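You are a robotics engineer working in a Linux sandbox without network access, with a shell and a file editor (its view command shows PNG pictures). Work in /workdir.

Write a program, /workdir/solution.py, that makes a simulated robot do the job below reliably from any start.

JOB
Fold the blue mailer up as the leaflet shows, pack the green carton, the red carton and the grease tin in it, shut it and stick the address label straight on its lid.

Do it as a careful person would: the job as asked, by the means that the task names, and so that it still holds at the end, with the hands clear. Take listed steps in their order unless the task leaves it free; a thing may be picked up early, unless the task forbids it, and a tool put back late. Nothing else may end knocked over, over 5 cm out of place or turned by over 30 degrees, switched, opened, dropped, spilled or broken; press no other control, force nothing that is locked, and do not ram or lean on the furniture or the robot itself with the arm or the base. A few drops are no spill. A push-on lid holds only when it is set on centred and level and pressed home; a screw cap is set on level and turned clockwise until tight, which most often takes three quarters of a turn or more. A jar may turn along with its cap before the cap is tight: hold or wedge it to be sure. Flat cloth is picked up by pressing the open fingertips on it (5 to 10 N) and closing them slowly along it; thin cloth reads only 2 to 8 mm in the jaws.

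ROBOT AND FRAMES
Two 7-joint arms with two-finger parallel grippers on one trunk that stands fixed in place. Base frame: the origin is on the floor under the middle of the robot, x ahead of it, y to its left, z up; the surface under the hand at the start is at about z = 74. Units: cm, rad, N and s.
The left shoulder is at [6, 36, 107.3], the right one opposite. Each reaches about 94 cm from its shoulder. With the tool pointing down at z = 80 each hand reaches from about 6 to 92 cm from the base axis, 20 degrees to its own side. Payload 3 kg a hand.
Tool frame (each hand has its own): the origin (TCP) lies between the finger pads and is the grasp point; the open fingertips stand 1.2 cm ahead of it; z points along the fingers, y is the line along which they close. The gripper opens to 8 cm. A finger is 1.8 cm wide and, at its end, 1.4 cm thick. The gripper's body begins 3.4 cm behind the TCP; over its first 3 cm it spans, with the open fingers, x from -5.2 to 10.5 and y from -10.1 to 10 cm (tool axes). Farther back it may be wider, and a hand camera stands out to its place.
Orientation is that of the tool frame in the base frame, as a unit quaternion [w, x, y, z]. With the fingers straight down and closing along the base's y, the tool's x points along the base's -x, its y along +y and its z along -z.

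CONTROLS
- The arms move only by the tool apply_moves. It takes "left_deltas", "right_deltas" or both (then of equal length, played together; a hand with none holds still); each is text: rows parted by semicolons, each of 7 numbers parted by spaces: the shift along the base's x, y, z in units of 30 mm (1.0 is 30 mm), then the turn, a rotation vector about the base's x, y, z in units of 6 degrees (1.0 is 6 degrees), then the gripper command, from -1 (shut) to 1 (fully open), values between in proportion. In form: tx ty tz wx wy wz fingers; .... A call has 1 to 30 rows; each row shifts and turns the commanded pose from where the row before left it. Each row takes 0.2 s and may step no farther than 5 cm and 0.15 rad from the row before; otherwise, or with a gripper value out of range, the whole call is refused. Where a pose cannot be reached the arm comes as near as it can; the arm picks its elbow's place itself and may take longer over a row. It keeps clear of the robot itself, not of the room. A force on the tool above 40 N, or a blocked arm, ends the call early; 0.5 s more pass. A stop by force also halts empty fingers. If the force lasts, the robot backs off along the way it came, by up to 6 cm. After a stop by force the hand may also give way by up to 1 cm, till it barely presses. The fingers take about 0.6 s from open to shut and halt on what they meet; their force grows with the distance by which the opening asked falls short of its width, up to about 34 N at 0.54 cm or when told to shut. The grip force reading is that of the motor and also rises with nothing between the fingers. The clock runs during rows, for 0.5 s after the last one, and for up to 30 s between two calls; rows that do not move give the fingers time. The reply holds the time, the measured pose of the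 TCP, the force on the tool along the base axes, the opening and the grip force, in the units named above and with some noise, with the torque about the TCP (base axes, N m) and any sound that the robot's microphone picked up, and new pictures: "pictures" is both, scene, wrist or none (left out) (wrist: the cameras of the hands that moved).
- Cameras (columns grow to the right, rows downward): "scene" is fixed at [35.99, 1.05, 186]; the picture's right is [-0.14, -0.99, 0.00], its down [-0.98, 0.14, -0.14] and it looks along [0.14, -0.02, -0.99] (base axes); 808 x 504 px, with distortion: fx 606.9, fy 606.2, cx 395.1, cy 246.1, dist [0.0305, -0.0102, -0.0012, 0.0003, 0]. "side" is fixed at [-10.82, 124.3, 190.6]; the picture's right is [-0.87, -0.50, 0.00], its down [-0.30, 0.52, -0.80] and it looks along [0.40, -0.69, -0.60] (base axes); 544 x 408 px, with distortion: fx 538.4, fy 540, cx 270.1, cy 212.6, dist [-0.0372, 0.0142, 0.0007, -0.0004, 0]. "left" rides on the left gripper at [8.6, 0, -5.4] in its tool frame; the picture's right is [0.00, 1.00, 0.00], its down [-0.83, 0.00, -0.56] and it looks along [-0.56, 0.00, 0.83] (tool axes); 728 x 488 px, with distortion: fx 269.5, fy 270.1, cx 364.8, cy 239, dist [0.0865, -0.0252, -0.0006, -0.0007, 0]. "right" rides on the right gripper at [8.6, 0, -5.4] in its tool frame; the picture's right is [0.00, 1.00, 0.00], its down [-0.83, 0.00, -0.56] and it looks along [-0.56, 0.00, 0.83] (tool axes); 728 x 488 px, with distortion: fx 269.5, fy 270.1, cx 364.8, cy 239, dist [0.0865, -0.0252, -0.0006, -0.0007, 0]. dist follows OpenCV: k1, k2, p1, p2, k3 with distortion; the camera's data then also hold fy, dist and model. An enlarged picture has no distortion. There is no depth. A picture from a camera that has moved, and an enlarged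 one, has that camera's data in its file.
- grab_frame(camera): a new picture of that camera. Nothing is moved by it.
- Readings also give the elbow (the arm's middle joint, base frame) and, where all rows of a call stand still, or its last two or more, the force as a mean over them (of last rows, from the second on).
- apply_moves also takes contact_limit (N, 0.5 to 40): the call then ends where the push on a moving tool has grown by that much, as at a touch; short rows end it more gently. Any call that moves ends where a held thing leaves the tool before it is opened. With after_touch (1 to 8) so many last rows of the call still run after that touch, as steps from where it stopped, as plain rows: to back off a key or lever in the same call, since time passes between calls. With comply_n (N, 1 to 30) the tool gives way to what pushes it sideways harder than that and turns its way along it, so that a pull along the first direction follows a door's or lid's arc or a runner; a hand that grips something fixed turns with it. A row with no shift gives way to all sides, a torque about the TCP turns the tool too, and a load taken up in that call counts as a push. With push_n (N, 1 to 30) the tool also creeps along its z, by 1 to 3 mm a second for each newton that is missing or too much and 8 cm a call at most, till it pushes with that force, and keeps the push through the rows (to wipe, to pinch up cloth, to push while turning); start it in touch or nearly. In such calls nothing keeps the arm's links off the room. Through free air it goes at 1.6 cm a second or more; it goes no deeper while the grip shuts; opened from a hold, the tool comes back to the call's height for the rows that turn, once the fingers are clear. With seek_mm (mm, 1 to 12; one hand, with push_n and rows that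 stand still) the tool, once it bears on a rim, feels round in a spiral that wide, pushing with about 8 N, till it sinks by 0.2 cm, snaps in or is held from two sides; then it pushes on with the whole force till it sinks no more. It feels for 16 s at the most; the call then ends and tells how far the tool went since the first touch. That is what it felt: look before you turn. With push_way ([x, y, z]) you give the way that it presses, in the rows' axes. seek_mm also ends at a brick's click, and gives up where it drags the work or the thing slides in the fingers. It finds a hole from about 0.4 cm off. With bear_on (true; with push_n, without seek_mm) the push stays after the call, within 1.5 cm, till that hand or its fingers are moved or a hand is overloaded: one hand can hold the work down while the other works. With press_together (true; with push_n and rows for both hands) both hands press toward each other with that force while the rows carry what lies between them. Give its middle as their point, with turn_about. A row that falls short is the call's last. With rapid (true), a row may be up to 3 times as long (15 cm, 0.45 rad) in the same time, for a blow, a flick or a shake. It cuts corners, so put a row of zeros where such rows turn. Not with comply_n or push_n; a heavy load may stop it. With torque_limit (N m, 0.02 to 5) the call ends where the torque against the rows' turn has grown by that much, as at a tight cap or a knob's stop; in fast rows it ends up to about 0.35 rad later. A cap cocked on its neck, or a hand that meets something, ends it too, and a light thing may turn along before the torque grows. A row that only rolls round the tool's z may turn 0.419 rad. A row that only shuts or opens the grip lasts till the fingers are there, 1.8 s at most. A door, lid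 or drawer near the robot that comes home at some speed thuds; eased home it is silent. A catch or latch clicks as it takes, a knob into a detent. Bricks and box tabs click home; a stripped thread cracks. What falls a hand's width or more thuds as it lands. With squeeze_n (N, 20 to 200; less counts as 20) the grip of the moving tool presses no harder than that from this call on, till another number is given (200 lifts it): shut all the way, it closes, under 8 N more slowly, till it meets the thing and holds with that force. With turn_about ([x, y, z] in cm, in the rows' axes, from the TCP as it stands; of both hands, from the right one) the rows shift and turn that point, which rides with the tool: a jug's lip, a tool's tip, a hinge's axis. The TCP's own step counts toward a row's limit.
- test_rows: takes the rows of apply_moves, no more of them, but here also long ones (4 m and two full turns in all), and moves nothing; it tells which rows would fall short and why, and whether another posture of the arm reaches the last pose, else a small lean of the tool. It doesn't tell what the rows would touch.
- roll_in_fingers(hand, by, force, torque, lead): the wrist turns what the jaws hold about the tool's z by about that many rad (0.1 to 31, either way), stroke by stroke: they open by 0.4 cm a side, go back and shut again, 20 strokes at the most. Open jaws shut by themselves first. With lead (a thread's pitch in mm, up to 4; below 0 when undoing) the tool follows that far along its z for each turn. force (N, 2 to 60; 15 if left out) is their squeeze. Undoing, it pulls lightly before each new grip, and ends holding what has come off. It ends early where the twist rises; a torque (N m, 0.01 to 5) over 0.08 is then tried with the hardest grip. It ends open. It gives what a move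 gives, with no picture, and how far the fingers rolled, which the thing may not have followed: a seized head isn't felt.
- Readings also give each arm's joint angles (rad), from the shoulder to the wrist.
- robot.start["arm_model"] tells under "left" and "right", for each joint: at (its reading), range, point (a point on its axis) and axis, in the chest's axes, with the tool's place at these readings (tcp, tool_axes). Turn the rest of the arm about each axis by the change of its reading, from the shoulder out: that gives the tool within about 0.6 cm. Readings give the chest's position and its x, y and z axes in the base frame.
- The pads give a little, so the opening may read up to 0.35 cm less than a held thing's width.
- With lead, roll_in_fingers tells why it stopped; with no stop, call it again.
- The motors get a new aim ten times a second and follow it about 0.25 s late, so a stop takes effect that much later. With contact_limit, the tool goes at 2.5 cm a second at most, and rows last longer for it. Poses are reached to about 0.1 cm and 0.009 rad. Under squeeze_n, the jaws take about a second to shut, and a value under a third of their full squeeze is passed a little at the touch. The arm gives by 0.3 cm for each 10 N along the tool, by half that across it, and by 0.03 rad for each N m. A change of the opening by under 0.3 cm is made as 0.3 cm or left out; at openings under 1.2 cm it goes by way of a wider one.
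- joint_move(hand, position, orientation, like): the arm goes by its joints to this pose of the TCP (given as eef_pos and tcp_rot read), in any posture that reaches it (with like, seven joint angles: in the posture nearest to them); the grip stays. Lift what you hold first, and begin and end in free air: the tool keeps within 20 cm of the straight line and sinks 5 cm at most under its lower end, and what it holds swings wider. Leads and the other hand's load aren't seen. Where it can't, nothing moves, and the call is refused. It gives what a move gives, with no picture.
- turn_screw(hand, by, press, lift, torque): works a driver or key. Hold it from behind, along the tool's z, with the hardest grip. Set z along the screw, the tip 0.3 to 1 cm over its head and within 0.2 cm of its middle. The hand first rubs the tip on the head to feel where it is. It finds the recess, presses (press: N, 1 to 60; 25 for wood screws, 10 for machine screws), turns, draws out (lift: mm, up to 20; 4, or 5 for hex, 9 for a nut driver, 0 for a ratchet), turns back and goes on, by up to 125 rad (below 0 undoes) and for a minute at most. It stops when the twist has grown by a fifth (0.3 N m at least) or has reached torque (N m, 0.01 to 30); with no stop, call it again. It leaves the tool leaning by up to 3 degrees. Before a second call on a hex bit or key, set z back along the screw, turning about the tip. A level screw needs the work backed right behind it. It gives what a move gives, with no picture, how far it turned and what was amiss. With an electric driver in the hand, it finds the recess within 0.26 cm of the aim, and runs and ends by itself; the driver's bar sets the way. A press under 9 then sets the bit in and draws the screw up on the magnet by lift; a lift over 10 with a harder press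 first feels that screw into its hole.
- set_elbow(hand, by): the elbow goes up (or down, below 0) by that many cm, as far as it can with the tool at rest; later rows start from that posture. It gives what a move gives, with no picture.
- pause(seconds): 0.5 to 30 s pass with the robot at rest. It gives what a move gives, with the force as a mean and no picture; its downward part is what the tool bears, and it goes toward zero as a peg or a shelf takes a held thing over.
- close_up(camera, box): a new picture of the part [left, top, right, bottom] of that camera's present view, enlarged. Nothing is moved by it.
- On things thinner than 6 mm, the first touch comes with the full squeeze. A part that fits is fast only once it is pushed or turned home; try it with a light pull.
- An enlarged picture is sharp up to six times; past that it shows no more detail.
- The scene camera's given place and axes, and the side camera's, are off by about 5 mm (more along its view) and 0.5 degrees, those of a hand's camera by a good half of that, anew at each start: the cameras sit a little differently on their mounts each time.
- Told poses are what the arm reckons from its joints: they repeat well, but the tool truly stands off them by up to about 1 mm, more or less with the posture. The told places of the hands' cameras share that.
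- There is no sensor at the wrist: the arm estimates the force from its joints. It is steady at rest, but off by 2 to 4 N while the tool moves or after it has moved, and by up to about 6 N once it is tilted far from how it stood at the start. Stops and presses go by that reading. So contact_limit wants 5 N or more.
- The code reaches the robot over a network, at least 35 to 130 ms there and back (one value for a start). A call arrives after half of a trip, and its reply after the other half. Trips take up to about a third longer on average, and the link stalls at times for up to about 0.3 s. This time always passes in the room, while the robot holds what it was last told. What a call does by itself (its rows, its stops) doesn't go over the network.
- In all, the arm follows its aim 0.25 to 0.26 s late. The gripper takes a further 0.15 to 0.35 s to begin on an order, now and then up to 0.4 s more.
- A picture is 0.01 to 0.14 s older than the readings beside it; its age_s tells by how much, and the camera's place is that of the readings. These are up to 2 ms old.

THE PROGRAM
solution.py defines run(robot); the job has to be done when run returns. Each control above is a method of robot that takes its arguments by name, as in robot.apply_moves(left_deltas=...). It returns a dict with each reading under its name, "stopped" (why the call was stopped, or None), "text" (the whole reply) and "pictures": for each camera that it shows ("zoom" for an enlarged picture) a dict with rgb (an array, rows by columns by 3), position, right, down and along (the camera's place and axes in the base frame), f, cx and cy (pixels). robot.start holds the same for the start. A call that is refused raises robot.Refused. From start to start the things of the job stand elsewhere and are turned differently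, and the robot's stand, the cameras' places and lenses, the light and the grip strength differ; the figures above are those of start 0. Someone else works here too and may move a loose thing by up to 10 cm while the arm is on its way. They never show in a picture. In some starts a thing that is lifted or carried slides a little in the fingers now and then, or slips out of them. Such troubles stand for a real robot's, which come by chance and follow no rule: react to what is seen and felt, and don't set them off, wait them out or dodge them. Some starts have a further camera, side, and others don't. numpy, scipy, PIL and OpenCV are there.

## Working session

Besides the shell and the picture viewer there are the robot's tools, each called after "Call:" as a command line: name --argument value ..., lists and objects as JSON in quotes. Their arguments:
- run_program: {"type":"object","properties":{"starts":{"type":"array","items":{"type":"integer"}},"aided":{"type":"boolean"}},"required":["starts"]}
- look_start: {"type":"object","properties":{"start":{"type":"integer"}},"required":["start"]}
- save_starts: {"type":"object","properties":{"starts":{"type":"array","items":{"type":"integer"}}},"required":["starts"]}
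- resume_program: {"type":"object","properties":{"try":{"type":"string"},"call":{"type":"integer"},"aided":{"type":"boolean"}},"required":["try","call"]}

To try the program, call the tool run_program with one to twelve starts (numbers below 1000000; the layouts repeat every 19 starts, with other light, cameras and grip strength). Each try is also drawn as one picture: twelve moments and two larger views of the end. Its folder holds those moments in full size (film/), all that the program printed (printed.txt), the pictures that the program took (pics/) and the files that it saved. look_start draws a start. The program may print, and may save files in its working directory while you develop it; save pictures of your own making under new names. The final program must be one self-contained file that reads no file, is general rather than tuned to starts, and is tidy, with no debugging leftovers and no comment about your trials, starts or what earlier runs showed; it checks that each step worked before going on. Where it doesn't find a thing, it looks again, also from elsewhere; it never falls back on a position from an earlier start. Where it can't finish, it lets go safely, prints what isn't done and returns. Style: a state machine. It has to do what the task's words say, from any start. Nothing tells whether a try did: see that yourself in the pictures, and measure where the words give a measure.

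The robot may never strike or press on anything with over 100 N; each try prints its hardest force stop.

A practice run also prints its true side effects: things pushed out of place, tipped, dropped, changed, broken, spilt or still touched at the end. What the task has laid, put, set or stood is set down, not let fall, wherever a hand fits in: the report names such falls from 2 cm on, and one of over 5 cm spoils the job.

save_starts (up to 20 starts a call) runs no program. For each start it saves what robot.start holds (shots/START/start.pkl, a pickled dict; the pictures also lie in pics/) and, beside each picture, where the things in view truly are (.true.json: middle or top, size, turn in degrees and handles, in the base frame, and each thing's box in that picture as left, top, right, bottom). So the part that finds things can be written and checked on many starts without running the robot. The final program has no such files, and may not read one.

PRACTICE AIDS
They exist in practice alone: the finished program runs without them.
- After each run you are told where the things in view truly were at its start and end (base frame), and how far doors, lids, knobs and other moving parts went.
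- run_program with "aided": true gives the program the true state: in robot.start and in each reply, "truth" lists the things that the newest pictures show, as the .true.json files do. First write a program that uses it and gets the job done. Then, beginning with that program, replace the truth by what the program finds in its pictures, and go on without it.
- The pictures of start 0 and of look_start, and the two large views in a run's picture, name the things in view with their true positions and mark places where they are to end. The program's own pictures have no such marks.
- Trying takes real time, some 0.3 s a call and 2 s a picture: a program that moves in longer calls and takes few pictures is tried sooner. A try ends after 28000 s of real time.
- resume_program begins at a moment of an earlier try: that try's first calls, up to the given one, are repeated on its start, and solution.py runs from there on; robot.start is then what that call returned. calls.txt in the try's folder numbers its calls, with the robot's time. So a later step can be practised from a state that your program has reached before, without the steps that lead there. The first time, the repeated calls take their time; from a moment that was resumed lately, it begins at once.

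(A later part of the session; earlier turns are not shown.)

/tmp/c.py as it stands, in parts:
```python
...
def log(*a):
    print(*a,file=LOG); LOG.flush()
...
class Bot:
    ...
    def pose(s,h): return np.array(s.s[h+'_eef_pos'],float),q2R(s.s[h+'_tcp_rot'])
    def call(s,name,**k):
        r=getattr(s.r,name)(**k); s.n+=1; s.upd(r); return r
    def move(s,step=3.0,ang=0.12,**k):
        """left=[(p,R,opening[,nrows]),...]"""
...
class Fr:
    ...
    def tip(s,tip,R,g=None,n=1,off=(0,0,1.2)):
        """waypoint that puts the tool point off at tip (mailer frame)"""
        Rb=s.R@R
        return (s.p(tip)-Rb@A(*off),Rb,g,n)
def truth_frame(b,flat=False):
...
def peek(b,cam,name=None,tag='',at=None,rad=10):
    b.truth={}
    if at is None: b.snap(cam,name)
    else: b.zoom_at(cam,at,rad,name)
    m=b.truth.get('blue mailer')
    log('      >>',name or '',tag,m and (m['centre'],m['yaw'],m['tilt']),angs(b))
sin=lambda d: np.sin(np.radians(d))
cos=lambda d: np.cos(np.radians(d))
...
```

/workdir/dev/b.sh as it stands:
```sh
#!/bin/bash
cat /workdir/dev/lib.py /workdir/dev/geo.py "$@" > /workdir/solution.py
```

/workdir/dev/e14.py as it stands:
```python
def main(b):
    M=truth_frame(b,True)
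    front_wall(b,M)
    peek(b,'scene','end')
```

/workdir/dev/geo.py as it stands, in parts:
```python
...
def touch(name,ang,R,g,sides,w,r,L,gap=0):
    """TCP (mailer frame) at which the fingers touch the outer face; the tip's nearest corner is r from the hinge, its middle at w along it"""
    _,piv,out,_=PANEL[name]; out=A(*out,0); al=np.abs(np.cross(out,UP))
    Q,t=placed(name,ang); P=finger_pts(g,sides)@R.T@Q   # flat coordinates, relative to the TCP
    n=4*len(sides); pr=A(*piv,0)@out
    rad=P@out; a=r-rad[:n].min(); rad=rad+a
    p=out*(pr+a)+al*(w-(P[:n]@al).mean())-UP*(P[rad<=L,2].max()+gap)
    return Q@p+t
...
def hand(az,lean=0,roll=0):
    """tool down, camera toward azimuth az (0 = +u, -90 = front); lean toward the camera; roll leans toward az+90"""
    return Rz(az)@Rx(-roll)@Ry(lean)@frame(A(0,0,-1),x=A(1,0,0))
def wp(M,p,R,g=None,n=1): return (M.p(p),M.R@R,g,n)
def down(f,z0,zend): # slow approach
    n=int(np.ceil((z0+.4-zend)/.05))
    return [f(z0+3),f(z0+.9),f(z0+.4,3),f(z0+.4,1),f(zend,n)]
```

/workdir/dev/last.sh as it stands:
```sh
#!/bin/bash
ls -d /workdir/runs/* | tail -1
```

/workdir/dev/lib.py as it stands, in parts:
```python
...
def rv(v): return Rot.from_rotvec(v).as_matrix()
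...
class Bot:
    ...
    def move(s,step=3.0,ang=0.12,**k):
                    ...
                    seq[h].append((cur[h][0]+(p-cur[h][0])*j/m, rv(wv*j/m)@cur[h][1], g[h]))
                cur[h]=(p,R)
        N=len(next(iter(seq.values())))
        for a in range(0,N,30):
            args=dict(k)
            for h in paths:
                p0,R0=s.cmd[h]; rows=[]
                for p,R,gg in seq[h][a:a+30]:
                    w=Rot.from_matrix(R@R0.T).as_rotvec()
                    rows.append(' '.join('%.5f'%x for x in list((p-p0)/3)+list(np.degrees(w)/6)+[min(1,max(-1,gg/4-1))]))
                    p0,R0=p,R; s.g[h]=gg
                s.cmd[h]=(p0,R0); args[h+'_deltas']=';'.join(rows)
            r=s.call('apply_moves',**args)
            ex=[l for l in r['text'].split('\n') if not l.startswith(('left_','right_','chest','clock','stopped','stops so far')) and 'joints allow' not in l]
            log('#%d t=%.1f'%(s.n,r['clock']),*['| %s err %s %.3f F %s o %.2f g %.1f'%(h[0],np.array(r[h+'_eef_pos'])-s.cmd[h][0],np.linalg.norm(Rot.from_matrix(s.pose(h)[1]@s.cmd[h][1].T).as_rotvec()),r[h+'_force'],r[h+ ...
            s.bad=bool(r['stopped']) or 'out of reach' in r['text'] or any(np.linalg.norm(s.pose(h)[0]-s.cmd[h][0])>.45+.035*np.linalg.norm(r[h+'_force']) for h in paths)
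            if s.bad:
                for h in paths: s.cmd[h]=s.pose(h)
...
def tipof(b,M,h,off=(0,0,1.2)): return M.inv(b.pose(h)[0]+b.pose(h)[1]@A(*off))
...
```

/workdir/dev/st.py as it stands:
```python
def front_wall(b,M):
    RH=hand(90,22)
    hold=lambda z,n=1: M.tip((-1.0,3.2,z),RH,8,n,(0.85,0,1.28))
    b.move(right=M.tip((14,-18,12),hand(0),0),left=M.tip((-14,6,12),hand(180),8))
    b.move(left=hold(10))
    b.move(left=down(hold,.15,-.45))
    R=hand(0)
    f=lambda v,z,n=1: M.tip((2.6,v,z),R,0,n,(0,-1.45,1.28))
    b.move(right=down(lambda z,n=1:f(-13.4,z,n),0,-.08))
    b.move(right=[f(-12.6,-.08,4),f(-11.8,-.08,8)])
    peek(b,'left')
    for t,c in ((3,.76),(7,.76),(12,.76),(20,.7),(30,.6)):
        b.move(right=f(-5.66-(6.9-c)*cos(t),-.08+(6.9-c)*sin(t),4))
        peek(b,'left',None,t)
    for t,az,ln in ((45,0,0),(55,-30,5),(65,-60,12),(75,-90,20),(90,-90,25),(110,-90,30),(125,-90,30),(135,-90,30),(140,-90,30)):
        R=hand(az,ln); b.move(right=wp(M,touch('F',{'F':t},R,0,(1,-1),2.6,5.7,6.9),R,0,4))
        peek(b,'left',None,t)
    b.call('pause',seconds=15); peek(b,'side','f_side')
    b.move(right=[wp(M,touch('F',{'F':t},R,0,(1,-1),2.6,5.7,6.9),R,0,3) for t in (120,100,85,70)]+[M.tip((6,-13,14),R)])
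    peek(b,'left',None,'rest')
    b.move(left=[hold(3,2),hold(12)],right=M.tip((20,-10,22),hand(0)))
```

```bash
cd /workdir; cat > dev/e15.py <<'EOF'
def main(b):
    b.strict=False
    M=truth_frame(b,True)
    b.move(right=M.tip((14,-10,12),hand(0),0),left=M.tip((-14,6,12),hand(180),8))
    for ax in (0,1,5):
      for q in (.001,.003,.005,.011,.0125,.018,.021,.05,.1,-.003,-.005,-.0125,-.05,-.1):
        row=[0]*6+[-1]; row[ax]=q
        p0,R0=b.pose('right')
        b.call('apply_moves',right_deltas=';'.join([' '.join(map(str,row))]*30))
        p1,R1=b.pose('right')
        log(ax,q,np.round((p1-p0)/90*1000,1),np.round(np.degrees(Rot.from_matrix(R1@R0.T).as_rotvec())/180*1000,1))
EOF
dev/b.sh dev/st.py dev/e15.py
```

```text
(no output)
```

Call:
run_program --starts '[8]' --aided true

```text
start 8: the program ran to its end; ended at 275 s after 43 calls; force stops 0; side effects: none; picture: runs/031_start8/film.png
truly, at the start (base frame, cm): blue mailer middle [56.4, 8.1, 74.1], turned -94.0 degrees; green carton middle [58.7, 38.4, 75.6], turned -177.0 degrees; blue mailer inside top [56.8, 8.0, 74.3], turned -94.0 degrees; red carton middle [58.3, 46.2, 75.6], turned -177.0 degrees; grease tin middle [57.9, 53.8, 75.6], turned -177.0 degrees; address label middle [64.0, -29.9, 81.5], turned -85.0 degrees; blue mailer right wall top middle [55.2, -9.0, 74.1], turned to 0.0 degrees (shut 90.0, open 0.0); blue mailer left inner wall middle [58.0, 28.8, 74.1], turned to 0.0 degrees (shut 90.0, open 0.0); blue mailer right outer wall middle [55.5, -5.2, 74.1], turned to -0.0 degrees (shut 90.0, open 0.0); blue mailer right front ear middle [46.6, -3.2, 74.1], turned to -0.0 degrees (shut 90.0, open 0.0); blue mailer right inner wall middle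 [54.9, -12.7, 74.1], turned to 0.0 degrees (shut 90.0, open 0.0); blue mailer left front ear middle [48.4, 20.7, 74.1], turned to -0.0 degrees (shut 90.0, open 0.0); blue mailer left wall top middle [57.7, 25.1, 74.1], turned to 0.0 degrees (shut 90.0, open 0.0); blue mailer left outer wall middle [57.4, 21.3, 74.1], turned to -0.0 degrees (shut 90.0, open 0.0); order board middle [58.3, 46.4, 74.4], turned -177.0 degrees; blue mailer right back ear middle [64.5, -4.6, 74.1], turned to 0.0 degrees (shut 90.0, open 0.0)
truly, at the end (base frame, cm): blue mailer middle [56.4, 8.1, 74.1], turned -94.0 degrees; green carton middle [58.7, 38.4, 75.6], turned -177.0 degrees; blue mailer inside top [56.8, 8.0, 74.3], turned -94.0 degrees; red carton middle [58.3, 46.2, 75.6], turned -177.0 degrees; grease tin middle [57.9, 53.8, 75.6], turned -177.0 degrees; address label middle [64.0, -29.9, 81.5], turned -85.0 degrees; blue mailer left back ear middle [66.3, 19.4, 74.1], turned to 0.0 degrees (shut 90.0, open 0.0); blue mailer right front ear middle [46.6, -3.2, 74.1], turned to -0.0 degrees (shut 90.0, open 0.0); blue mailer right wall top middle [55.2, -9.0, 74.1], turned to 0.0 degrees (shut 90.0, open 0.0); blue mailer left outer wall middle [57.4, 21.3, 74.1], turned to -0.0 degrees (shut 90.0, open 0.0); blue mailer right outer wall middle [55.5, -5.2, 74.1], turned to -0.0 degrees (shut 90.0, open 0.0); blue mailer left wall top middle [57.7, 25.1, 74.1], turned to 0.0 degrees (shut 90.0, open 0.0); blue mailer right inner wall middle [54.9, -12.7, 74.1], turned to 0.0 degrees (shut 90.0, open 0.0); blue mailer left inner wall middle [58.0, 28.8, 74.1], turned to 0.0 degrees (shut 90.0, open 0.0); blue mailer left lid wing middle [75.2, 18.0, 74.1], turned to 0.0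 degrees (shut 90.0, open 0.0); blue mailer back wall middle [65.5, 7.4, 74.1], turned to -0.0 degrees (shut 90.0, open 0.0)
truly, parts that move: blue mailer right wall top turns from 90 (shut) to 0 (open) degrees: 0 at the start, 0 to 0 on the way, 0 at the end; blue mailer left inner wall turns from 90 (shut) to 0 (open) degrees: 0 at the start, 0 to 0 on the way, 0 at the end; blue mailer right outer wall turns from 90 (shut) to 0 (open) degrees: -0 at the start, -0 to -0 on the way, -0 at the end; blue mailer right front ear turns from 90 (shut) to 0 (open) degrees: -0 at the start, -0 to -0 on the way, -0 at the end; blue mailer right inner wall turns from 90 (shut) to 0 (open) degrees: 0 at the start, 0 to 0 on the way, 0 at the end; blue mailer left front ear turns from 90 (shut) to 0 (open) degrees: -0 at the start, -0 to -0 on the way, -0 at the end; blue mailer left wall top turns from 90 (shut) to 0 (open) degrees: 0 at the start, 0 to 0 on the way, 0 at the end; blue mailer left outer wall turns from 90 (shut) to 0 (open) degrees: -0 at the start, -0 to -0 on the way, -0 at the end
```

```bash
cd /workdir; cut -c1-420 $(dev/last.sh)/log.txt | grep -v "^left\|^right\|^chest"
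```

```text
#1 t=3.4 | l err [ 0.04  0.04 -0.08] 0.006 F [2.2, -0.4, 0.0] o 8.00 g 0.2 | r err [-0.1   0.01 -0.08] 0.005 F [-0.6, -1.4, 0.4] o 0.00 g 30.8 
0 0.001 [0.3 0.  0.3] [-0.  -0.  -0.9]
0 0.003 [3.2 0.8 0.2] [0. 0. 0.]
0 0.005 [ 3.6 -0.6 -0.4] [0. 0. 0.]
0 0.011 [10.3  0.1  0.2] [0. 0. 0.]
0 0.0125 [12.7  0.  -0.4] [0. 0. 0.]
0 0.018 [16.8 -0.2  0. ] [0. 0. 0.]
0 0.021 [20.4 -0.8  0.4] [0. 0. 0.]
0 0.05 [49.4  0.8 -0.1] [0. 0. 0.]
0 0.1 [100.3  -1.   -0.3] [0. 0. 0.]
0 -0.003 [-3.4  0.9  0.3] [ 0.4 -0.5  0. ]
0 -0.005 [-2.4 -0.3 -0.3] [-0.4  0.5 -0. ]
0 -0.0125 [-13.4   0.8   0.7] [ 0.4 -0.5  0. ]
0 -0.05 [-50.7  -1.1  -0.1] [0. 0. 0.]
0 -0.1 [-99.6   0.3   0.4] [0. 0. 0.]
1 0.001 [-0.1  0.   0. ] [-0.4  0.5 -0. ]
1 0.003 [-0.4  3.3 -0.2] [0. 0. 0.]
1 0.005 [0.6 3.8 0. ] [0. 0. 0.]
1 0.011 [-0.9 10.3 -0.4] [0. 0. 0.]
1 0.0125 [ 0.  12.9  0.1] [0. 0. 0.]
1 0.018 [ 0.8 16.3 -0.6] [0. 0. 0.]
1 0.021 [-0.9 19.6  0.6] [0. 0. 0.]
1 0.05 [ 1.  51.   0.4] [0. 0. 0.]
1 0.1 [-0.6 25.8 -0.2] [ 0.9 -0.  -0. ]
1 -0.003 [ 0.4 -2.7  0.2] [0. 0. 0.]
1 -0.005 [ 0.  -4.  -0.4] [0. 0. 0.]
1 -0.0125 [  0.  -13.1   0.4] [0. 0. 0.]
1 -0.05 [  0.1 -50.   -0.4] [0. 0. 0.]
1 -0.1 [ -0.2 -99.7  -0.4] [-0.5 -0.4  0. ]
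5 0.001 [-0.1  0.1 -0.1] [0.  0.9 2.7]
5 0.003 [0. 0. 0.] [-0.  -0.9  2.7]
5 0.005 [0.  0.  0.1] [0.  0.  5.9]
5 0.011 [ 0.   0.  -0.1] [-0.4  0.5 10.8]
5 0.0125 [ 0.1 -1.   0. ] [ 0.   0.  13.5]
5 0.018 [0.1 0.4 0. ] [ 0.   0.  19.8]
5 0.021 [0. 0. 0.] [ 0.   0.  19.4]
5 0.05 [ 0.3 -0.3  0.2] [-0.4 -0.4 51.2]
5 0.1 [-0.4  0.2  0.8] [  2.2   0.2 101. ]
5 -0.003 [-0.1  0.1  0. ] [ 0.   0.  -2.8]
5 -0.005 [0. 0. 0.] [ 0.   0.  -5.7]
5 -0.0125 [0.  0.1 0.1] [  0.   0. -14.]
5 -0.05 [-0.3  0.1  0. ] [ -0.3  -0.5 -49.7]
5 -0.1 [ 0.   0.2 -0.2] [  1.    0.2 -98.5]
```

```bash
cd /workdir; python3 - <<'EOF'
s=open('dev/lib.py').read()
s=s.replace("""                    w=Rot.from_matrix(R@R0.T).as_rotvec()
                    rows.append""","""                    w=np.round(Rot.from_matrix(R@R0.T).as_rotvec(),4); R=rv(w)@R0; p=p0+np.round(p-p0,2)
                    rows.append""")
open('dev/lib.py','w').write(s)
s=open('dev/st.py').read()
s=s.replace("""    b.move(right=down(lambda z,n=1:f(-13.4,z,n),0,-.08))
    b.move(right=[f(-12.6,-.08,4),f(-11.8,-.08,8)])""","""    b.move(right=down(lambda z,n=1:f(-13.4,z,n),0,-.2))
    z0=tipof(b,M,'right',(0,-1.45,1.28))[2]+.1; log('z0',z0)
    b.move(right=[f(-13.4,z0,2),f(-12.6,z0,4),f(-11.8,z0,8)]); log(tipof(b,M,'right',(0,-1.45,1.28)))""").replace("-.08+(6.9-c)","z0+(6.9-c)")
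open('dev/st.py','w').write(s)
EOF
dev/b.sh dev/st.py dev/e14.py
```

```text
(no output)
```

Call:
run_program --starts '[8]' --aided true

```text
start 8: the program ran to its end; ended at 32 s after 20 calls; force stops 1, the hardest at 40 N; side effects: order box is still touched; picture: runs/032_start8/film.png
truly, at the start (base frame, cm): blue mailer middle [56.4, 8.1, 74.1], turned -94.0 degrees; green carton middle [58.7, 38.4, 75.6], turned -177.0 degrees; blue mailer inside top [56.8, 8.0, 74.3], turned -94.0 degrees; red carton middle [58.3, 46.2, 75.6], turned -177.0 degrees; grease tin middle [57.9, 53.8, 75.6], turned -177.0 degrees; address label middle [64.0, -29.9, 81.5], turned -85.0 degrees; blue mailer right wall top middle [55.2, -9.0, 74.1], turned to 0.0 degrees (shut 90.0, open 0.0); blue mailer left inner wall middle [58.0, 28.8, 74.1], turned to 0.0 degrees (shut 90.0, open 0.0); blue mailer right outer wall middle [55.5, -5.2, 74.1], turned to -0.0 degrees (shut 90.0, open 0.0); blue mailer right front ear middle [46.6, -3.2, 74.1], turned to -0.0 degrees (shut 90.0, open 0.0); blue mailer right inner wall middle [54.9, -12.7, 74.1], turned to 0.0 degrees (shut 90.0, open 0.0); blue mailer left front ear middle [48.4, 20.7, 74.1], turned to -0.0 degrees (shut 90.0, open 0.0); blue mailer left wall top middle [57.7, 25.1, 74.1], turned to 0.0 degrees (shut 90.0, open 0.0); blue mailer left outer wall middle [57.4, 21.3, 74.1], turned to -0.0 degrees (shut 90.0, open 0.0); order board middle [58.3, 46.4, 74.4], turned -177.0 degrees; blue mailer right back ear middle [64.5, -4.6, 74.1], turned to 0.0 degrees (shut 90.0, open 0.0)
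truly, at the end (base frame, cm): blue mailer middle [56.9, 8.0, 74.1], turned -93.0 degrees; green carton middle [58.7, 38.4, 75.6], turned -177.0 degrees; blue mailer inside top [57.3, 8.0, 74.3], turned -93.0 degrees; red carton middle [58.3, 46.2, 75.6], turned -177.0 degrees; grease tin middle [57.9, 53.8, 75.6], turned -177.0 degrees; address label middle [64.0, -29.9, 81.5], turned -85.0 degrees; blue mailer front wall middle [47.9, 8.5, 74.7], turned to 9.3 degrees (shut 90.0, open 0.0); blue mailer back wall middle [66.0, 7.5, 74.1], turned to 0.0 degrees (shut 90.0, open 0.0); blue mailer right front ear middle [47.4, -3.5, 74.7], turned to 0.0 degrees (shut 90.0, open 0.0); blue mailer left back ear middle [66.5, 19.5, 74.2], turned to 0.0 degrees (shut 90.0, open 0.0); blue mailer left outer wall middle [57.6, 21.3, 74.2], turned to 0.3 degrees (shut 90.0, open 0.0); blue mailer right back ear middle [65.2, -4.5, 74.2], turned to 0.0 degrees (shut 90.0, open 0.0); blue mailer right outer wall middle [56.2, -5.3, 74.2], turned to 0.0 degrees (shut 90.0, open 0.0); blue mailer lid middle [74.9, 7.1, 74.2], turned to 0.0 degrees (shut 90.0, open 0.0); blue mailer left front ear middle [48.7, 20.5, 74.7], turned to 0.0 degrees (shut 90.0, open 0.0); blue mailer left wall top middle [57.8, 25.1, 74.2], turned to -0.0 degrees (shut 90.0, open 0.0)
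truly, parts that move: blue mailer right wall top turns from 90 (shut) to 0 (open) degrees: 0 at the start, 0 to 0 on the way, 0 at the end; blue mailer left inner wall turns from 90 (shut) to 0 (open) degrees: 0 at the start, 0 to 0 on the way, 0 at the end; blue mailer right outer wall turns from 90 (shut) to 0 (open) degrees: -0 at the start, -0 to 0.3 on the way, 0 at the end; blue mailer right front ear turns from 90 (shut) to 0 (open) degrees: -0 at the start, -0 to -0 on the way, 0 at the end; blue mailer right inner wall turns from 90 (shut) to 0 (open) degrees: 0 at the start, 0 to 0 on the way, 0 at the end; blue mailer left front ear turns from 90 (shut) to 0 (open) degrees: -0 at the start, -0 to -0 on the way, 0 at the end; blue mailer left wall top turns from 90 (shut) to 0 (open) degrees: 0 at the start, 0 to 0 on the way, -0 at the end; blue mailer left outer wall turns from 90 (shut) to 0 (open) degrees: -0 at the start, -0 to 0.4 on the way, 0.3 at the end
```

```bash
cd /workdir; cut -c1-220 $(dev/last.sh)/log.txt
```

```text
#1 t=3.4 | l err [0.02 0.01 0.04] 0.006 F [1.7, 0.1, -0.1] o 8.00 g 0.2 | r err [-0.04  0.01  0.06] 0.003 F [-0.9, -0.8, 0.3] o 0.00 g 30.5 
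#2 t=6.8 | l err [-0.01  0.04 -0.02] 0.004 F [2.0, -1.1, -0.4] o 8.00 g 0.2 
#3 t=13.0 | l err [ 0.03 -0.04  0.68] 0.001 F [-5.1, 1.3, 16.9] o 8.00 g 0.0 
#4 t=18.1 | r err [-0.04  0.03  0.13] 0.003 F [0.2, 0.0, 2.1] o 0.00 g 30.6 
z0 0.03197827900750952
#5 t=21.5 | r err [-0.38  0.01  0.01] 0.006 F [-8.5, 0.3, 2.5] o 0.00 g 30.6 
[  2.62 -12.19   0.03]
      >>   ([56.7, 8.0, 74.1], -94.0, 0) 
#7 t=23.0 | r err [-0.31 -0.01 -0.11] 0.006 F [-7.3, 0.9, -0.7] o 0.00 g 30.8 
      >>  3 ([56.7, 8.1, 74.1], -94.0, 0) F=1.7
#9 t=24.4 | r err [-0.32  0.01 -0.14] 0.005 F [-6.3, -0.4, -0.8] o 0.00 g 30.3 
      >>  7 ([56.7, 8.1, 74.1], -94.0, 0) F=5
#11 t=25.8 | r err [-0.33  0.02 -0.14] 0.005 F [-6.0, -1.2, -2.1] o 0.00 g 30.3 
      >>  12 ([56.7, 8.1, 74.2], -94.0, 0) F=9.1
#13 t=27.3 | r err [-0.34  0.03 -0.13] 0.007 F [-7.9, -1.7, -2.9] o 0.00 g 30.2 
      >>  20 ([56.8, 8.0, 74.3], -94.0, 2) B=1.6 F=12.2
#15 t=28.7 | r err [-0.43  0.01 -0.2 ] 0.008 F [-9.3, 0.6, -1.5] o 0.00 g 30.5 
      >>  30 ([56.8, 8.0, 74.5], -94.0, 3) B=3.5 F=15.7
#17 t=30.2 | r err [-0.51  0.01 -0.09] 0.010 F [-12.1, -0.6, 1.3] o 0.00 g 30.2 
      >>  45 ([56.9, 8.0, 74.1], -94.0, 0) F=27.1
#19 t=31.8 | r err [-0.15 -0.01 -0.22] 0.136 F [-0.8, 1.6, 0.7] o 0.00 g 30.4 stopped in row 5 (left hand): the force on the tool passed its limit at 40 N (the readings are 
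HALT
      >> halt  ([56.9, 8.0, 74.1], -93.0, 0) F=9.3
```

```bash
cd /workdir; sed -i 's/M.tip((-1.0,3.2,z)/M.tip((-1.5,1.5,z)/; s/down(hold,.15,-.45)/down(hold,.15,-.7)/' dev/st.py; dev/b.sh dev/st.py dev/e14.py
```

```text
(no output)
```

Call:
run_program --starts '[8]' --aided true

```text
start 8: the program ran to its end; ended at 42 s after 31 calls; force stops 0; side effects: order box is still touched; picture: runs/033_start8/film.png
truly, at the start (base frame, cm): blue mailer middle [56.4, 8.1, 74.1], turned -94.0 degrees; green carton middle [58.7, 38.4, 75.6], turned -177.0 degrees; blue mailer inside top [56.8, 8.0, 74.3], turned -94.0 degrees; red carton middle [58.3, 46.2, 75.6], turned -177.0 degrees; grease tin middle [57.9, 53.8, 75.6], turned -177.0 degrees; address label middle [64.0, -29.9, 81.5], turned -85.0 degrees; blue mailer right wall top middle [55.2, -9.0, 74.1], turned to 0.0 degrees (shut 90.0, open 0.0); blue mailer left inner wall middle [58.0, 28.8, 74.1], turned to 0.0 degrees (shut 90.0, open 0.0); blue mailer right outer wall middle [55.5, -5.2, 74.1], turned to -0.0 degrees (shut 90.0, open 0.0); blue mailer right front ear middle [46.6, -3.2, 74.1], turned to -0.0 degrees (shut 90.0, open 0.0); blue mailer right inner wall middle [54.9, -12.7, 74.1], turned to 0.0 degrees (shut 90.0, open 0.0); blue mailer left front ear middle [48.4, 20.7, 74.1], turned to -0.0 degrees (shut 90.0, open 0.0); blue mailer left wall top middle [57.7, 25.1, 74.1], turned to 0.0 degrees (shut 90.0, open 0.0); blue mailer left outer wall middle [57.4, 21.3, 74.1], turned to -0.0 degrees (shut 90.0, open 0.0); order board middle [58.3, 46.4, 74.4], turned -177.0 degrees; blue mailer right back ear middle [64.5, -4.6, 74.1], turned to 0.0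 degrees (shut 90.0, open 0.0)
truly, at the end (base frame, cm): blue mailer middle [56.8, 8.0, 74.1], turned -94.0 degrees; green carton middle [58.7, 38.4, 75.6], turned -177.0 degrees; blue mailer inside top [57.2, 8.0, 74.3], turned -94.0 degrees; red carton middle [58.3, 46.2, 75.6], turned -177.0 degrees; grease tin middle [57.9, 53.8, 75.6], turned -177.0 degrees; address label middle [64.0, -29.9, 81.5], turned -85.0 degrees; blue mailer back wall middle [65.9, 7.3, 74.1], turned to 0.0 degrees (shut 90.0, open 0.0); blue mailer front wall middle [47.7, 8.6, 74.3], turned to 2.8 degrees (shut 90.0, open 0.0); blue mailer left outer wall middle [57.7, 21.3, 74.2], turned to 0.2 degrees (shut 90.0, open 0.0); blue mailer right front ear middle [47.0, -3.4, 74.3], turned to 0.0 degrees (shut 90.0, open 0.0); blue mailer left back ear middle [66.6, 19.3, 74.2], turned to 0.0 degrees (shut 90.0, open 0.0); blue mailer right outer wall middle [55.8, -5.3, 74.2], turned to 0.0 degrees (shut 90.0, open 0.0); blue mailer left front ear middle [48.7, 20.6, 74.3], turned to 0.0 degrees (shut 90.0, open 0.0); blue mailer left wall top middle [58.0, 25.0, 74.2], turned to -0.0 degrees (shut 90.0, open 0.0); blue mailer right back ear middle [64.8, -4.6, 74.2], turned to 0.0 degrees (shut 90.0, open 0.0); blue mailer right wall top middle [55.5, -9.1, 74.2], turned to 0.0 degrees (shut 90.0, open 0.0)
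truly, parts that move: blue mailer right wall top turns from 90 (shut) to 0 (open) degrees: 0 at the start, 0 to 0 on the way, 0 at the end; blue mailer left inner wall turns from 90 (shut) to 0 (open) degrees: 0 at the start, 0 to 0 on the way, 0 at the end; blue mailer right outer wall turns from 90 (shut) to 0 (open) degrees: -0 at the start, -0 to 0.1 on the way, 0 at the end; blue mailer right front ear turns from 90 (shut) to 0 (open) degrees: -0 at the start, -0 to -0 on the way, 0 at the end; blue mailer right inner wall turns from 90 (shut) to 0 (open) degrees: 0 at the start, 0 to 0 on the way, 0 at the end; blue mailer left front ear turns from 90 (shut) to 0 (open) degrees: -0 at the start, -0 to -0 on the way, 0 at the end; blue mailer left wall top turns from 90 (shut) to 0 (open) degrees: 0 at the start, 0 to 0 on the way, -0 at the end; blue mailer left outer wall turns from 90 (shut) to 0 (open) degrees: -0 at the start, -0 to 0.2 on the way, 0.2 at the end
```

```bash
cd /workdir; cut -c1-220 $(dev/last.sh)/log.txt
```

```text
#1 t=3.4 | l err [ 0.   -0.06 -0.01] 0.004 F [1.8, -0.8, 0.1] o 8.00 g 0.2 | r err [-0.08 -0.02  0.05] 0.003 F [-0.8, -1.2, 0.2] o 0.00 g 30.8 
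#2 t=6.8 | l err [0.01 0.06 0.  ] 0.001 F [1.8, -1.4, -0.6] o 8.00 g 0.2 
#3 t=13.3 | l err [ 0.03 -0.03  0.79] 0.005 F [-7.4, 3.8, 21.0] o 8.00 g 0.1 
#4 t=14.5 | l err [ 0.09 -0.04  0.93] 0.005 F [-6.5, 3.6, 21.7] o 8.00 g 0.2 
#5 t=19.7 | r err [0.02 0.05 0.15] 0.004 F [-0.5, -0.1, 1.8] o 0.00 g 31.0 
z0 0.05197205835579269
#6 t=23.1 | r err [-0.36 -0.    0.  ] 0.006 F [-7.5, -1.6, 1.7] o 0.00 g 30.9 
[  2.64 -12.16   0.04]
      >>   ([56.7, 8.0, 74.1], -94.0, 0) 
#8 t=24.5 | r err [-0.3  -0.05 -0.15] 0.007 F [-5.7, -0.8, -1.3] o 0.00 g 30.9 
      >>  3 ([56.7, 8.0, 74.1], -94.0, 0) F=1.5
#10 t=25.9 | r err [-0.31 -0.01 -0.14] 0.007 F [-5.5, -1.2, -2.2] o 0.00 g 30.5 
      >>  7 ([56.8, 8.0, 74.1], -94.0, 0) F=5.2
#12 t=27.4 | r err [-0.31 -0.01 -0.11] 0.007 F [-5.9, -1.6, -3.2] o 0.00 g 30.9 
      >>  12 ([56.8, 8.0, 74.1], -94.0, 0) F=9.7
#14 t=28.8 | r err [-0.27 -0.02 -0.15] 0.007 F [-6.5, -1.1, -3.1] o 0.00 g 31.3 
      >>  20 ([56.8, 8.0, 74.1], -94.0, 0) F=16.5
#16 t=30.3 | r err [-0.02  0.06  0.03] 0.005 F [-1.8, -0.1, -1.1] o 0.00 g 31.1 
      >>  30 ([56.8, 8.0, 74.1], -94.0, 0) F=2.8
#18 t=32.2 | r err [-0.16  0.05  0.03] 0.005 F [-1.3, 1.0, -0.3] o 0.00 g 30.9 
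      >>  45 ([56.8, 8.0, 74.1], -94.0, 0) F=2.8
#20 t=34.0 | r err [-0.08 -0.    0.06] 0.005 F [-0.5, 0.9, 0.9] o 0.00 g 30.9 
      >>  55 ([56.8, 8.0, 74.1], -94.0, 0) F=2.8
#22 t=35.6 | r err [-0.18  0.06 -0.01] 0.006 F [-1.5, 0.2, -0.3] o 0.00 g 31.1 
      >>  65 ([56.8, 8.0, 74.1], -94.0, 0) F=2.8
#24 t=37.2 | r err [-0.08  0.04  0.1 ] 0.003 F [-1.4, -0.7, 0.5] o 0.00 g 31.4 
      >>  75 ([56.8, 8.0, 74.1], -94.0, 0) F=2.8
#26 t=38.8 | r err [-0.18  0.04  0.06] 0.002 F [-1.1, -0.1, 0.7] o 0.00 g 31.2 
      >>  90 ([56.8, 8.0, 74.1], -94.0, 0) F=2.8
#28 t=40.3 | r err [-0.16  0.06  0.04] 0.001 F [-2.5, 0.3, 0.4] o 0.00 g 31.1 
      >>  110 ([56.8, 8.0, 74.1], -94.0, 0) F=2.8
#30 t=41.7 | r err [-0.48  0.04  0.17] 0.001 F [-2.7, 0.2, 0.8] o 0.00 g 30.9   hand out of reach, approached as far as the arm can: row 4 (row 4: the arm would meet the other arm; short by 0.3 cm and 0.0 rad)
HALT
      >> halt  ([56.8, 8.0, 74.1], -94.0, 0) F=2.8
```

```bash
cd /workdir; cat > dev/st.py <<'EOF'
def front_wall(b,M):
    RH=hand(90,22)
    hold=lambda z,n=1: M.tip((-2.5,1.7,z),RH,8,n,(0.85,0,1.28))
    b.move(right=M.tip((14,-18,12),hand(0),0),left=M.tip((-14,6,12),hand(180),8))
    b.move(left=hold(10))
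    b.move(left=down(hold,.15,-.7))
    R=hand(0); off=(0,-1.45,1.28)
    f=lambda v,z,n=1,u=2.3: M.tip((u,v,z),R,0,n,off)
    b.move(right=down(lambda z,n=1:f(-13.4,z,n),0,-.2))
    z0=tipof(b,M,'right',off)[2]+.1
    b.move(right=[f(-13.4,z0,2),f(-12.6,z0,4),f(-11.6,z0,8)]); log(tipof(b,M,'right',off))
    peek(b,'left')
    arc=lambda t,c,n=4,u=2.3: f(-5.66-(6.9-c)*cos(t),z0+(6.9-c)*sin(t),n,u)
    b.move(right=[arc(t,.96) for t in (7,14,21,28)]); peek(b,'left')
    b.call('pause',seconds=4)
    b.move(right=[arc(16,.96,3),arc(10,-1,3),f(-13.4,1,2,6.5),f(-13.4,.2,4,6.5)]); peek(b,'left',None,'rest')
    b.move(right=[f(-12.6,.2,3,6.5),arc(1,.75,5,6.5)]); peek(b,'left')
    for t,c in ((10,.8),(20,.9),(30,1.0)):
        b.move(right=arc(t,c,4,6.5)); peek(b,'left',None,t)
    for t,az,ln in ((45,0,0),(55,-30,5),(65,-60,12),(75,-90,20),(90,-90,25),(110,-90,30),(125,-90,30),(135,-90,30),(140,-90,30)):
        R=hand(az,ln); b.move(right=wp(M,touch('F',{'F':t},R,0,(1,-1),6.5,5.7,6.9),R,0,4))
        peek(b,'left',None,t)
    b.call('pause',seconds=15); peek(b,'side','f_side')
    b.move(right=[wp(M,touch('F',{'F':t},R,0,(1,-1),6.5,5.7,6.9),R,0,3) for t in (120,100,85,70)]+[M.tip((8,-13,14),R)])
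    peek(b,'left',None,'rest')
    b.move(left=[hold(3,2),hold(12)],right=M.tip((20,-10,22),hand(0)))
EOF
dev/b.sh dev/st.py dev/e14.py
```

```text
(no output)
```

Call:
run_program --starts '[8]' --aided true

```text
start 8: the program ran to its end; ended at 24 s after 7 calls; force stops 1, the hardest at 40 N; side effects: order box is still touched; picture: runs/034_start8/film.png
truly, at the start (base frame, cm): blue mailer middle [56.4, 8.1, 74.1], turned -94.0 degrees; green carton middle [58.7, 38.4, 75.6], turned -177.0 degrees; blue mailer inside top [56.8, 8.0, 74.3], turned -94.0 degrees; red carton middle [58.3, 46.2, 75.6], turned -177.0 degrees; grease tin middle [57.9, 53.8, 75.6], turned -177.0 degrees; address label middle [64.0, -29.9, 81.5], turned -85.0 degrees; blue mailer right wall top middle [55.2, -9.0, 74.1], turned to 0.0 degrees (shut 90.0, open 0.0); blue mailer left inner wall middle [58.0, 28.8, 74.1], turned to 0.0 degrees (shut 90.0, open 0.0); blue mailer right outer wall middle [55.5, -5.2, 74.1], turned to -0.0 degrees (shut 90.0, open 0.0); blue mailer right front ear middle [46.6, -3.2, 74.1], turned to -0.0 degrees (shut 90.0, open 0.0); blue mailer right inner wall middle [54.9, -12.7, 74.1], turned to 0.0 degrees (shut 90.0, open 0.0); blue mailer left front ear middle [48.4, 20.7, 74.1], turned to -0.0 degrees (shut 90.0, open 0.0); blue mailer left wall top middle [57.7, 25.1, 74.1], turned to 0.0 degrees (shut 90.0, open 0.0); blue mailer left outer wall middle [57.4, 21.3, 74.1], turned to -0.0 degrees (shut 90.0, open 0.0); order board middle [58.3, 46.4, 74.4], turned -177.0 degrees; blue mailer right back ear middle [64.5, -4.6, 74.1], turned to 0.0 degrees (shut 90.0, open 0.0)
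truly, at the end (base frame, cm): blue mailer middle [56.9, 8.0, 74.1], turned -94.0 degrees; green carton middle [58.7, 38.4, 75.6], turned -177.0 degrees; blue mailer inside top [57.3, 8.0, 74.3], turned -94.0 degrees; red carton middle [58.3, 46.2, 75.6], turned -177.0 degrees; grease tin middle [57.9, 53.8, 75.6], turned -177.0 degrees; address label middle [64.0, -29.9, 81.5], turned -85.0 degrees; blue mailer front wall middle [47.9, 8.6, 74.2], turned to 0.0 degrees (shut 90.0, open 0.0); blue mailer back wall middle [66.0, 7.4, 74.1], turned to 0.0 degrees (shut 90.0, open 0.0); blue mailer left outer wall middle [57.8, 21.3, 74.2], turned to 0.0 degrees (shut 90.0, open 0.0); blue mailer right front ear middle [47.2, -3.4, 74.2], turned to 0.0 degrees (shut 90.0, open 0.0); blue mailer left back ear middle [66.7, 19.4, 74.2], turned to 0.0 degrees (shut 90.0, open 0.0); blue mailer left front ear middle [48.8, 20.6, 74.2], turned to 0.0 degrees (shut 90.0, open 0.0); blue mailer left wall top middle [58.1, 25.0, 74.2], turned to -0.0 degrees (shut 90.0, open 0.0); blue mailer right outer wall middle [56.1, -5.3, 74.2], turned to 0.0 degrees (shut 90.0, open 0.0); blue mailer right back ear middle [65.1, -4.6, 74.2], turned to 0.0 degrees (shut 90.0, open 0.0); blue mailer lid middle [75.0, 6.8, 74.2], turned to 0.0 degrees (shut 90.0, open 0.0)
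truly, parts that move: blue mailer right wall top turns from 90 (shut) to 0 (open) degrees: 0 at the start, 0 to 0 on the way, 0 at the end; blue mailer left inner wall turns from 90 (shut) to 0 (open) degrees: 0 at the start, 0 to 0 on the way, 0 at the end; blue mailer right outer wall turns from 90 (shut) to 0 (open) degrees: -0 at the start, -0 to -0 on the way, 0 at the end; blue mailer right front ear turns from 90 (shut) to 0 (open) degrees: -0 at the start, -0 to -0 on the way, 0 at the end; blue mailer right inner wall turns from 90 (shut) to 0 (open) degrees: 0 at the start, 0 to 0 on the way, 0 at the end; blue mailer left front ear turns from 90 (shut) to 0 (open) degrees: -0 at the start, -0 to -0 on the way, 0 at the end; blue mailer left wall top turns from 90 (shut) to 0 (open) degrees: 0 at the start, 0 to 0 on the way, -0 at the end; blue mailer left outer wall turns from 90 (shut) to 0 (open) degrees: -0 at the start, -0 to -0 on the way, 0 at the end
```

```bash
cd /workdir; cut -c1-220 $(dev/last.sh)/log.txt
```

```text
#1 t=3.4 | l err [0.02 0.01 0.04] 0.006 F [1.7, 0.1, -0.1] o 8.00 g 0.2 | r err [-0.04  0.01  0.06] 0.003 F [-0.9, -0.8, 0.3] o 0.00 g 30.5 
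#2 t=6.8 | l err [0.01 0.   0.  ] 0.002 F [1.8, -1.4, -0.7] o 8.00 g 0.2 
#3 t=13.4 | l err [ 0.05 -0.02  0.78] 0.004 F [-6.5, 4.0, 19.3] o 8.00 g 0.0 
#4 t=14.5 | l err [ 0.05 -0.02  0.92] 0.004 F [-7.5, 4.5, 21.9] o 8.00 g 0.0 
#5 t=19.9 | r err [-0.02  0.    0.15] 0.003 F [-0.2, -0.1, 2.3] o 0.00 g 30.3 
#6 t=23.6 | r err [-0.33  0.04  0.02] 0.005 F [-0.5, 0.4, 0.7] o 0.00 g 30.8 stopped in row 14 (left hand): the force on the tool passed its limit at 40 N (the readings are
HALT
      >> halt  ([56.9, 8.0, 74.1], -94.0, 0) 
```

```bash
cd /workdir; python3 - <<'EOF'
s=open('dev/st.py').read()
s=s.replace("M.tip((-2.5,1.7,z)","M.tip((-2.5,1.7+.25*min(0,z-.2),z)").replace("down(hold,.15,-.7)","down(hold,.15,-.45)")
s=s.replace("f(-12.6,z0,4),f(-11.6,z0,8)","f(-12.65,z0,4),f(-12.0,z0,12)").replace("[arc(t,.96) for t in (7,14,21,28)]","[arc(t,.56) for t in (7,14,21)]").replace("arc(16,.96,3),arc(10,-1,3)","arc(12,.56,3),arc(8,-1,3)").replace("seconds=4","seconds=6")
s=s.replace("arc(1,.75,5,6.5)","arc(1,.45,6,6.5)").replace("((10,.8),(20,.9),(30,1.0))","((10,.5),(20,.55),(30,.6))")
open('dev/st.py','w').write(s)
EOF
dev/b.sh dev/st.py dev/e14.py
```

```text
(no output)
```

Call:
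run_program --starts '[8]' --aided true

```text
start 8: the program ran to its end; ended at 79 s after 43 calls; force stops 0; side effects: none; picture: runs/035_start8/film.png
truly, at the start (base frame, cm): blue mailer middle [56.4, 8.1, 74.1], turned -94.0 degrees; green carton middle [58.7, 38.4, 75.6], turned -177.0 degrees; blue mailer inside top [56.8, 8.0, 74.3], turned -94.0 degrees; red carton middle [58.3, 46.2, 75.6], turned -177.0 degrees; grease tin middle [57.9, 53.8, 75.6], turned -177.0 degrees; address label middle [64.0, -29.9, 81.5], turned -85.0 degrees; blue mailer right wall top middle [55.2, -9.0, 74.1], turned to 0.0 degrees (shut 90.0, open 0.0); blue mailer left inner wall middle [58.0, 28.8, 74.1], turned to 0.0 degrees (shut 90.0, open 0.0); blue mailer right outer wall middle [55.5, -5.2, 74.1], turned to -0.0 degrees (shut 90.0, open 0.0); blue mailer right front ear middle [46.6, -3.2, 74.1], turned to -0.0 degrees (shut 90.0, open 0.0); blue mailer right inner wall middle [54.9, -12.7, 74.1], turned to 0.0 degrees (shut 90.0, open 0.0); blue mailer left front ear middle [48.4, 20.7, 74.1], turned to -0.0 degrees (shut 90.0, open 0.0); blue mailer left wall top middle [57.7, 25.1, 74.1], turned to 0.0 degrees (shut 90.0, open 0.0); blue mailer left outer wall middle [57.4, 21.3, 74.1], turned to -0.0 degrees (shut 90.0, open 0.0); order board middle [58.3, 46.4, 74.4], turned -177.0 degrees; blue mailer right back ear middle [64.5, -4.6, 74.1], turned to 0.0 degrees (shut 90.0, open 0.0)
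truly, at the end (base frame, cm): blue mailer middle [56.5, 8.0, 74.1], turned -94.0 degrees; green carton middle [58.7, 38.4, 75.6], turned -177.0 degrees; blue mailer inside top [56.9, 8.0, 74.3], turned -94.0 degrees; red carton middle [58.3, 46.2, 75.6], turned -177.0 degrees; grease tin middle [57.9, 53.8, 75.6], turned -177.0 degrees; address label middle [64.0, -29.9, 81.5], turned -85.0 degrees; blue mailer back wall middle [65.6, 7.4, 74.2], turned to 0.0 degrees (shut 90.0, open 0.0); blue mailer front wall middle [47.5, 8.7, 74.2], turned to 0.8 degrees (shut 90.0, open 0.0); blue mailer left outer wall middle [57.5, 21.3, 74.2], turned to 0.0 degrees (shut 90.0, open 0.0); blue mailer left back ear middle [66.3, 19.4, 74.2], turned to 0.0 degrees (shut 90.0, open 0.0); blue mailer left front ear middle [48.4, 20.6, 74.2], turned to 0.0 degrees (shut 90.0, open 0.0); blue mailer left wall top middle [57.7, 25.1, 74.2], turned to -0.0 degrees (shut 90.0, open 0.0); blue mailer right outer wall middle [55.6, -5.2, 74.2], turned to 0.0 degrees (shut 90.0, open 0.0); blue mailer right back ear middle [64.6, -4.6, 74.2], turned to 0.0 degrees (shut 90.0, open 0.0); blue mailer lid middle [74.6, 6.8, 74.2], turned to -0.0 degrees (shut 90.0, open 0.0); blue mailer right front ear middle [46.8, -3.3, 74.2], turned to 0.1 degrees (shut 90.0, open 0.0)
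truly, parts that move: blue mailer right wall top turns from 90 (shut) to 0 (open) degrees: 0 at the start, 0 to 0 on the way, -0 at the end; blue mailer left inner wall turns from 90 (shut) to 0 (open) degrees: 0 at the start, 0 to 0 on the way, 0 at the end; blue mailer right outer wall turns from 90 (shut) to 0 (open) degrees: -0 at the start, -0 to -0 on the way, 0 at the end; blue mailer right front ear turns from 90 (shut) to 0 (open) degrees: -0 at the start, -0 to 0.1 on the way, 0.1 at the end; blue mailer right inner wall turns from 90 (shut) to 0 (open) degrees: 0 at the start, 0 to 0 on the way, 0 at the end; blue mailer left front ear turns from 90 (shut) to 0 (open) degrees: -0 at the start, -0 to -0 on the way, 0 at the end; blue mailer left wall top turns from 90 (shut) to 0 (open) degrees: 0 at the start, 0 to 0 on the way, -0 at the end; blue mailer left outer wall turns from 90 (shut) to 0 (open) degrees: -0 at the start, -0 to -0 on the way, 0 at the end
```

```bash
cd /workdir; cut -c1-220 $(dev/last.sh)/log.txt
```

```text
#1 t=3.4 | l err [ 0.   -0.06 -0.01] 0.004 F [1.8, -0.8, 0.1] o 8.00 g 0.2 | r err [-0.08 -0.02  0.05] 0.003 F [-0.8, -1.2, 0.2] o 0.00 g 30.8 
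#2 t=6.8 | l err [-0.06  0.02 -0.02] 0.006 F [1.8, -1.5, -0.6] o 8.00 g 0.2 
#3 t=12.9 | l err [ 0.1  -0.05  0.69] 0.002 F [-4.3, 3.8, 16.3] o 8.00 g 0.1 
#4 t=18.3 | r err [-0.01 -0.01  0.13] 0.004 F [-2.2, 0.3, 2.5] o 0.00 g 30.9 
#5 t=22.5 | r err [-0.24  0.04  0.05] 0.004 F [-6.4, -1.9, 2.2] o 0.00 g 31.1 
[  2.28 -12.25   0.08]
      >>   ([56.6, 8.0, 74.1], -94.0, 0) 
#7 t=25.7 | r err [-0.02  0.06  0.07] 0.004 F [-1.3, -0.7, -0.1] o 0.00 g 30.7 
      >>   ([56.7, 8.0, 74.1], -94.0, 0) 
#10 t=35.3 | r err [-0.05  0.04  0.03] 0.004 F [-1.3, -0.2, 0.9] o 0.00 g 30.9 
      >>  rest ([56.7, 8.0, 74.1], -94.0, 0) 
#12 t=37.8 | r err [-0.08  0.04  0.04] 0.004 F [-4.8, -0.5, 2.2] o 0.00 g 31.5 
      >>   ([56.7, 8.0, 74.1], -94.0, 0) 
#14 t=39.2 | r err [-0.14  0.05  0.04] 0.004 F [-1.6, 0.0, -1.0] o 0.00 g 31.1 
      >>  10 ([56.7, 8.0, 74.1], -94.0, 0) F=4.4
#16 t=40.6 | r err [-0.05  0.03  0.02] 0.005 F [-1.2, -0.5, -0.1] o 0.00 g 31.1 
      >>  20 ([56.7, 8.0, 74.1], -94.0, 0) F=0.8
#18 t=42.1 | r err [ 0.    0.01 -0.01] 0.004 F [-1.5, 0.8, 0.0] o 0.00 g 30.9 
      >>  30 ([56.7, 8.0, 74.1], -94.0, 0) F=0.8
#20 t=43.5 | r err [-0.03 -0.03 -0.01] 0.004 F [-1.5, 1.4, 0.2] o 0.00 g 31.4 
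      >>  45 ([56.7, 8.0, 74.1], -94.0, 0) F=0.8
#22 t=45.2 | r err [-0.02  0.05  0.01] 0.006 F [-0.9, 0.4, 1.4] o 0.00 g 30.9 
      >>  55 ([56.7, 8.0, 74.1], -94.0, 0) F=0.8
#24 t=46.8 | r err [ 0.   -0.02  0.02] 0.005 F [-1.8, 1.4, 1.4] o 0.00 g 31.2 
      >>  65 ([56.7, 8.0, 74.1], -94.0, 0) F=0.8
#26 t=48.5 | r err [-0.02  0.01  0.05] 0.005 F [-1.7, 0.5, 0.0] o 0.00 g 30.6 
      >>  75 ([56.7, 8.0, 74.1], -94.0, 0) F=0.8
#28 t=49.9 | r err [-0.04  0.09  0.03] 0.003 F [-2.3, -0.3, 1.3] o 0.00 g 31.0 
      >>  90 ([56.7, 8.0, 74.1], -94.0, 0) F=0.8
#30 t=51.3 | r err [-0.07  0.03  0.1 ] 0.006 F [-1.4, -0.7, 0.6] o 0.00 g 30.8 
      >>  110 ([56.7, 8.0, 74.1], -94.0, 0) F=0.8
#32 t=52.8 | r err [-0.05  0.01 -0.03] 0.006 F [-2.7, -0.8, 0.9] o 0.00 g 31.0 
      >>  125 ([56.7, 8.0, 74.1], -94.0, 0) F=0.8
#34 t=54.2 | r err [-0.06  0.01  0.04] 0.005 F [-1.5, -0.1, 0.9] o 0.00 g 31.8 
      >>  135 ([56.7, 8.0, 74.1], -94.0, 0) F=0.8
#36 t=55.7 | r err [-0.04  0.07  0.05] 0.005 F [-2.1, -0.2, 1.3] o 0.00 g 31.1 
      >>  140 ([56.7, 8.0, 74.1], -94.0, 0) F=0.8
      >> f_side  ([56.7, 8.0, 74.1], -94.0, 0) F=0.8
#40 t=75.2 | r err [-0.03  0.01 -0.03] 0.006 F [-1.9, 0.3, 0.2] o 0.00 g 31.2 
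      >>  rest ([56.7, 8.0, 74.1], -94.0, 0) F=0.8
#42 t=79.2 | l err [ 0.    0.06 -0.03] 0.002 F [-0.4, -0.2, -1.8] o 8.00 g 0.1 | r err [ 0.    0.01 -0.02] 0.003 F [-0.2, -0.2, 0.2] o 0.00 g 30.9 
      >> end  ([56.5, 8.0, 74.1], -94.0, 0) F=0.8
```

```bash
cd /workdir; cat > dev/e16.py <<'EOF'
def main(b):
    b.strict=False
    M=truth_frame(b,True)
    hold=lambda z,n=1: M.tip((-5.5,0,z),hand(180),8,n,(0,0,1.28))
    b.move(right=M.tip((14,-12,12),hand(0),8),left=hold(10))
    b.move(left=down(hold,.3,-.25))
    R=hand(0,0,-2.5); off=(0,4,1.28)
    f=lambda v,z,n=1,u=6: M.tip((u,v,z),R,8,n,off)
    b.move(right=down(lambda z,n=1:f(-13.2,z,n),0,-.15))
    z0=tipof(b,M,'right',off)[2]+.07; log('z0',z0)
    for c in (.15,.25,.35,.5):
        log('--- c',c)
        M=truth_frame(b,False)
        b.move(right=[f(-13.2,z0,2),f(-12.65,z0,4),f(-12.56+c,z0,10)]); log(tipof(b,M,'right',off))
        arc=lambda t,c,n=4: f(-5.66-(6.9-c)*cos(t),z0+(6.9-c)*sin(t),n)
        for t in (4,8,14,22,30,38):
            b.move(right=arc(t,c)); peek(b,'left',None,t)
            if b.truth['blue mailer front wall']['now']<t-7: break
        else: break
        b.move(right=[arc(t,-1),f(-13.2,1,2),f(-13.2,z0+.2,4),f(-13.2,z0,4)])
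    b.move(right=[arc(20,c),arc(16,-1)]); peek(b,'left',None,'rest')
EOF
dev/b.sh dev/st.py dev/e16.py
```

```text
(no output)
```

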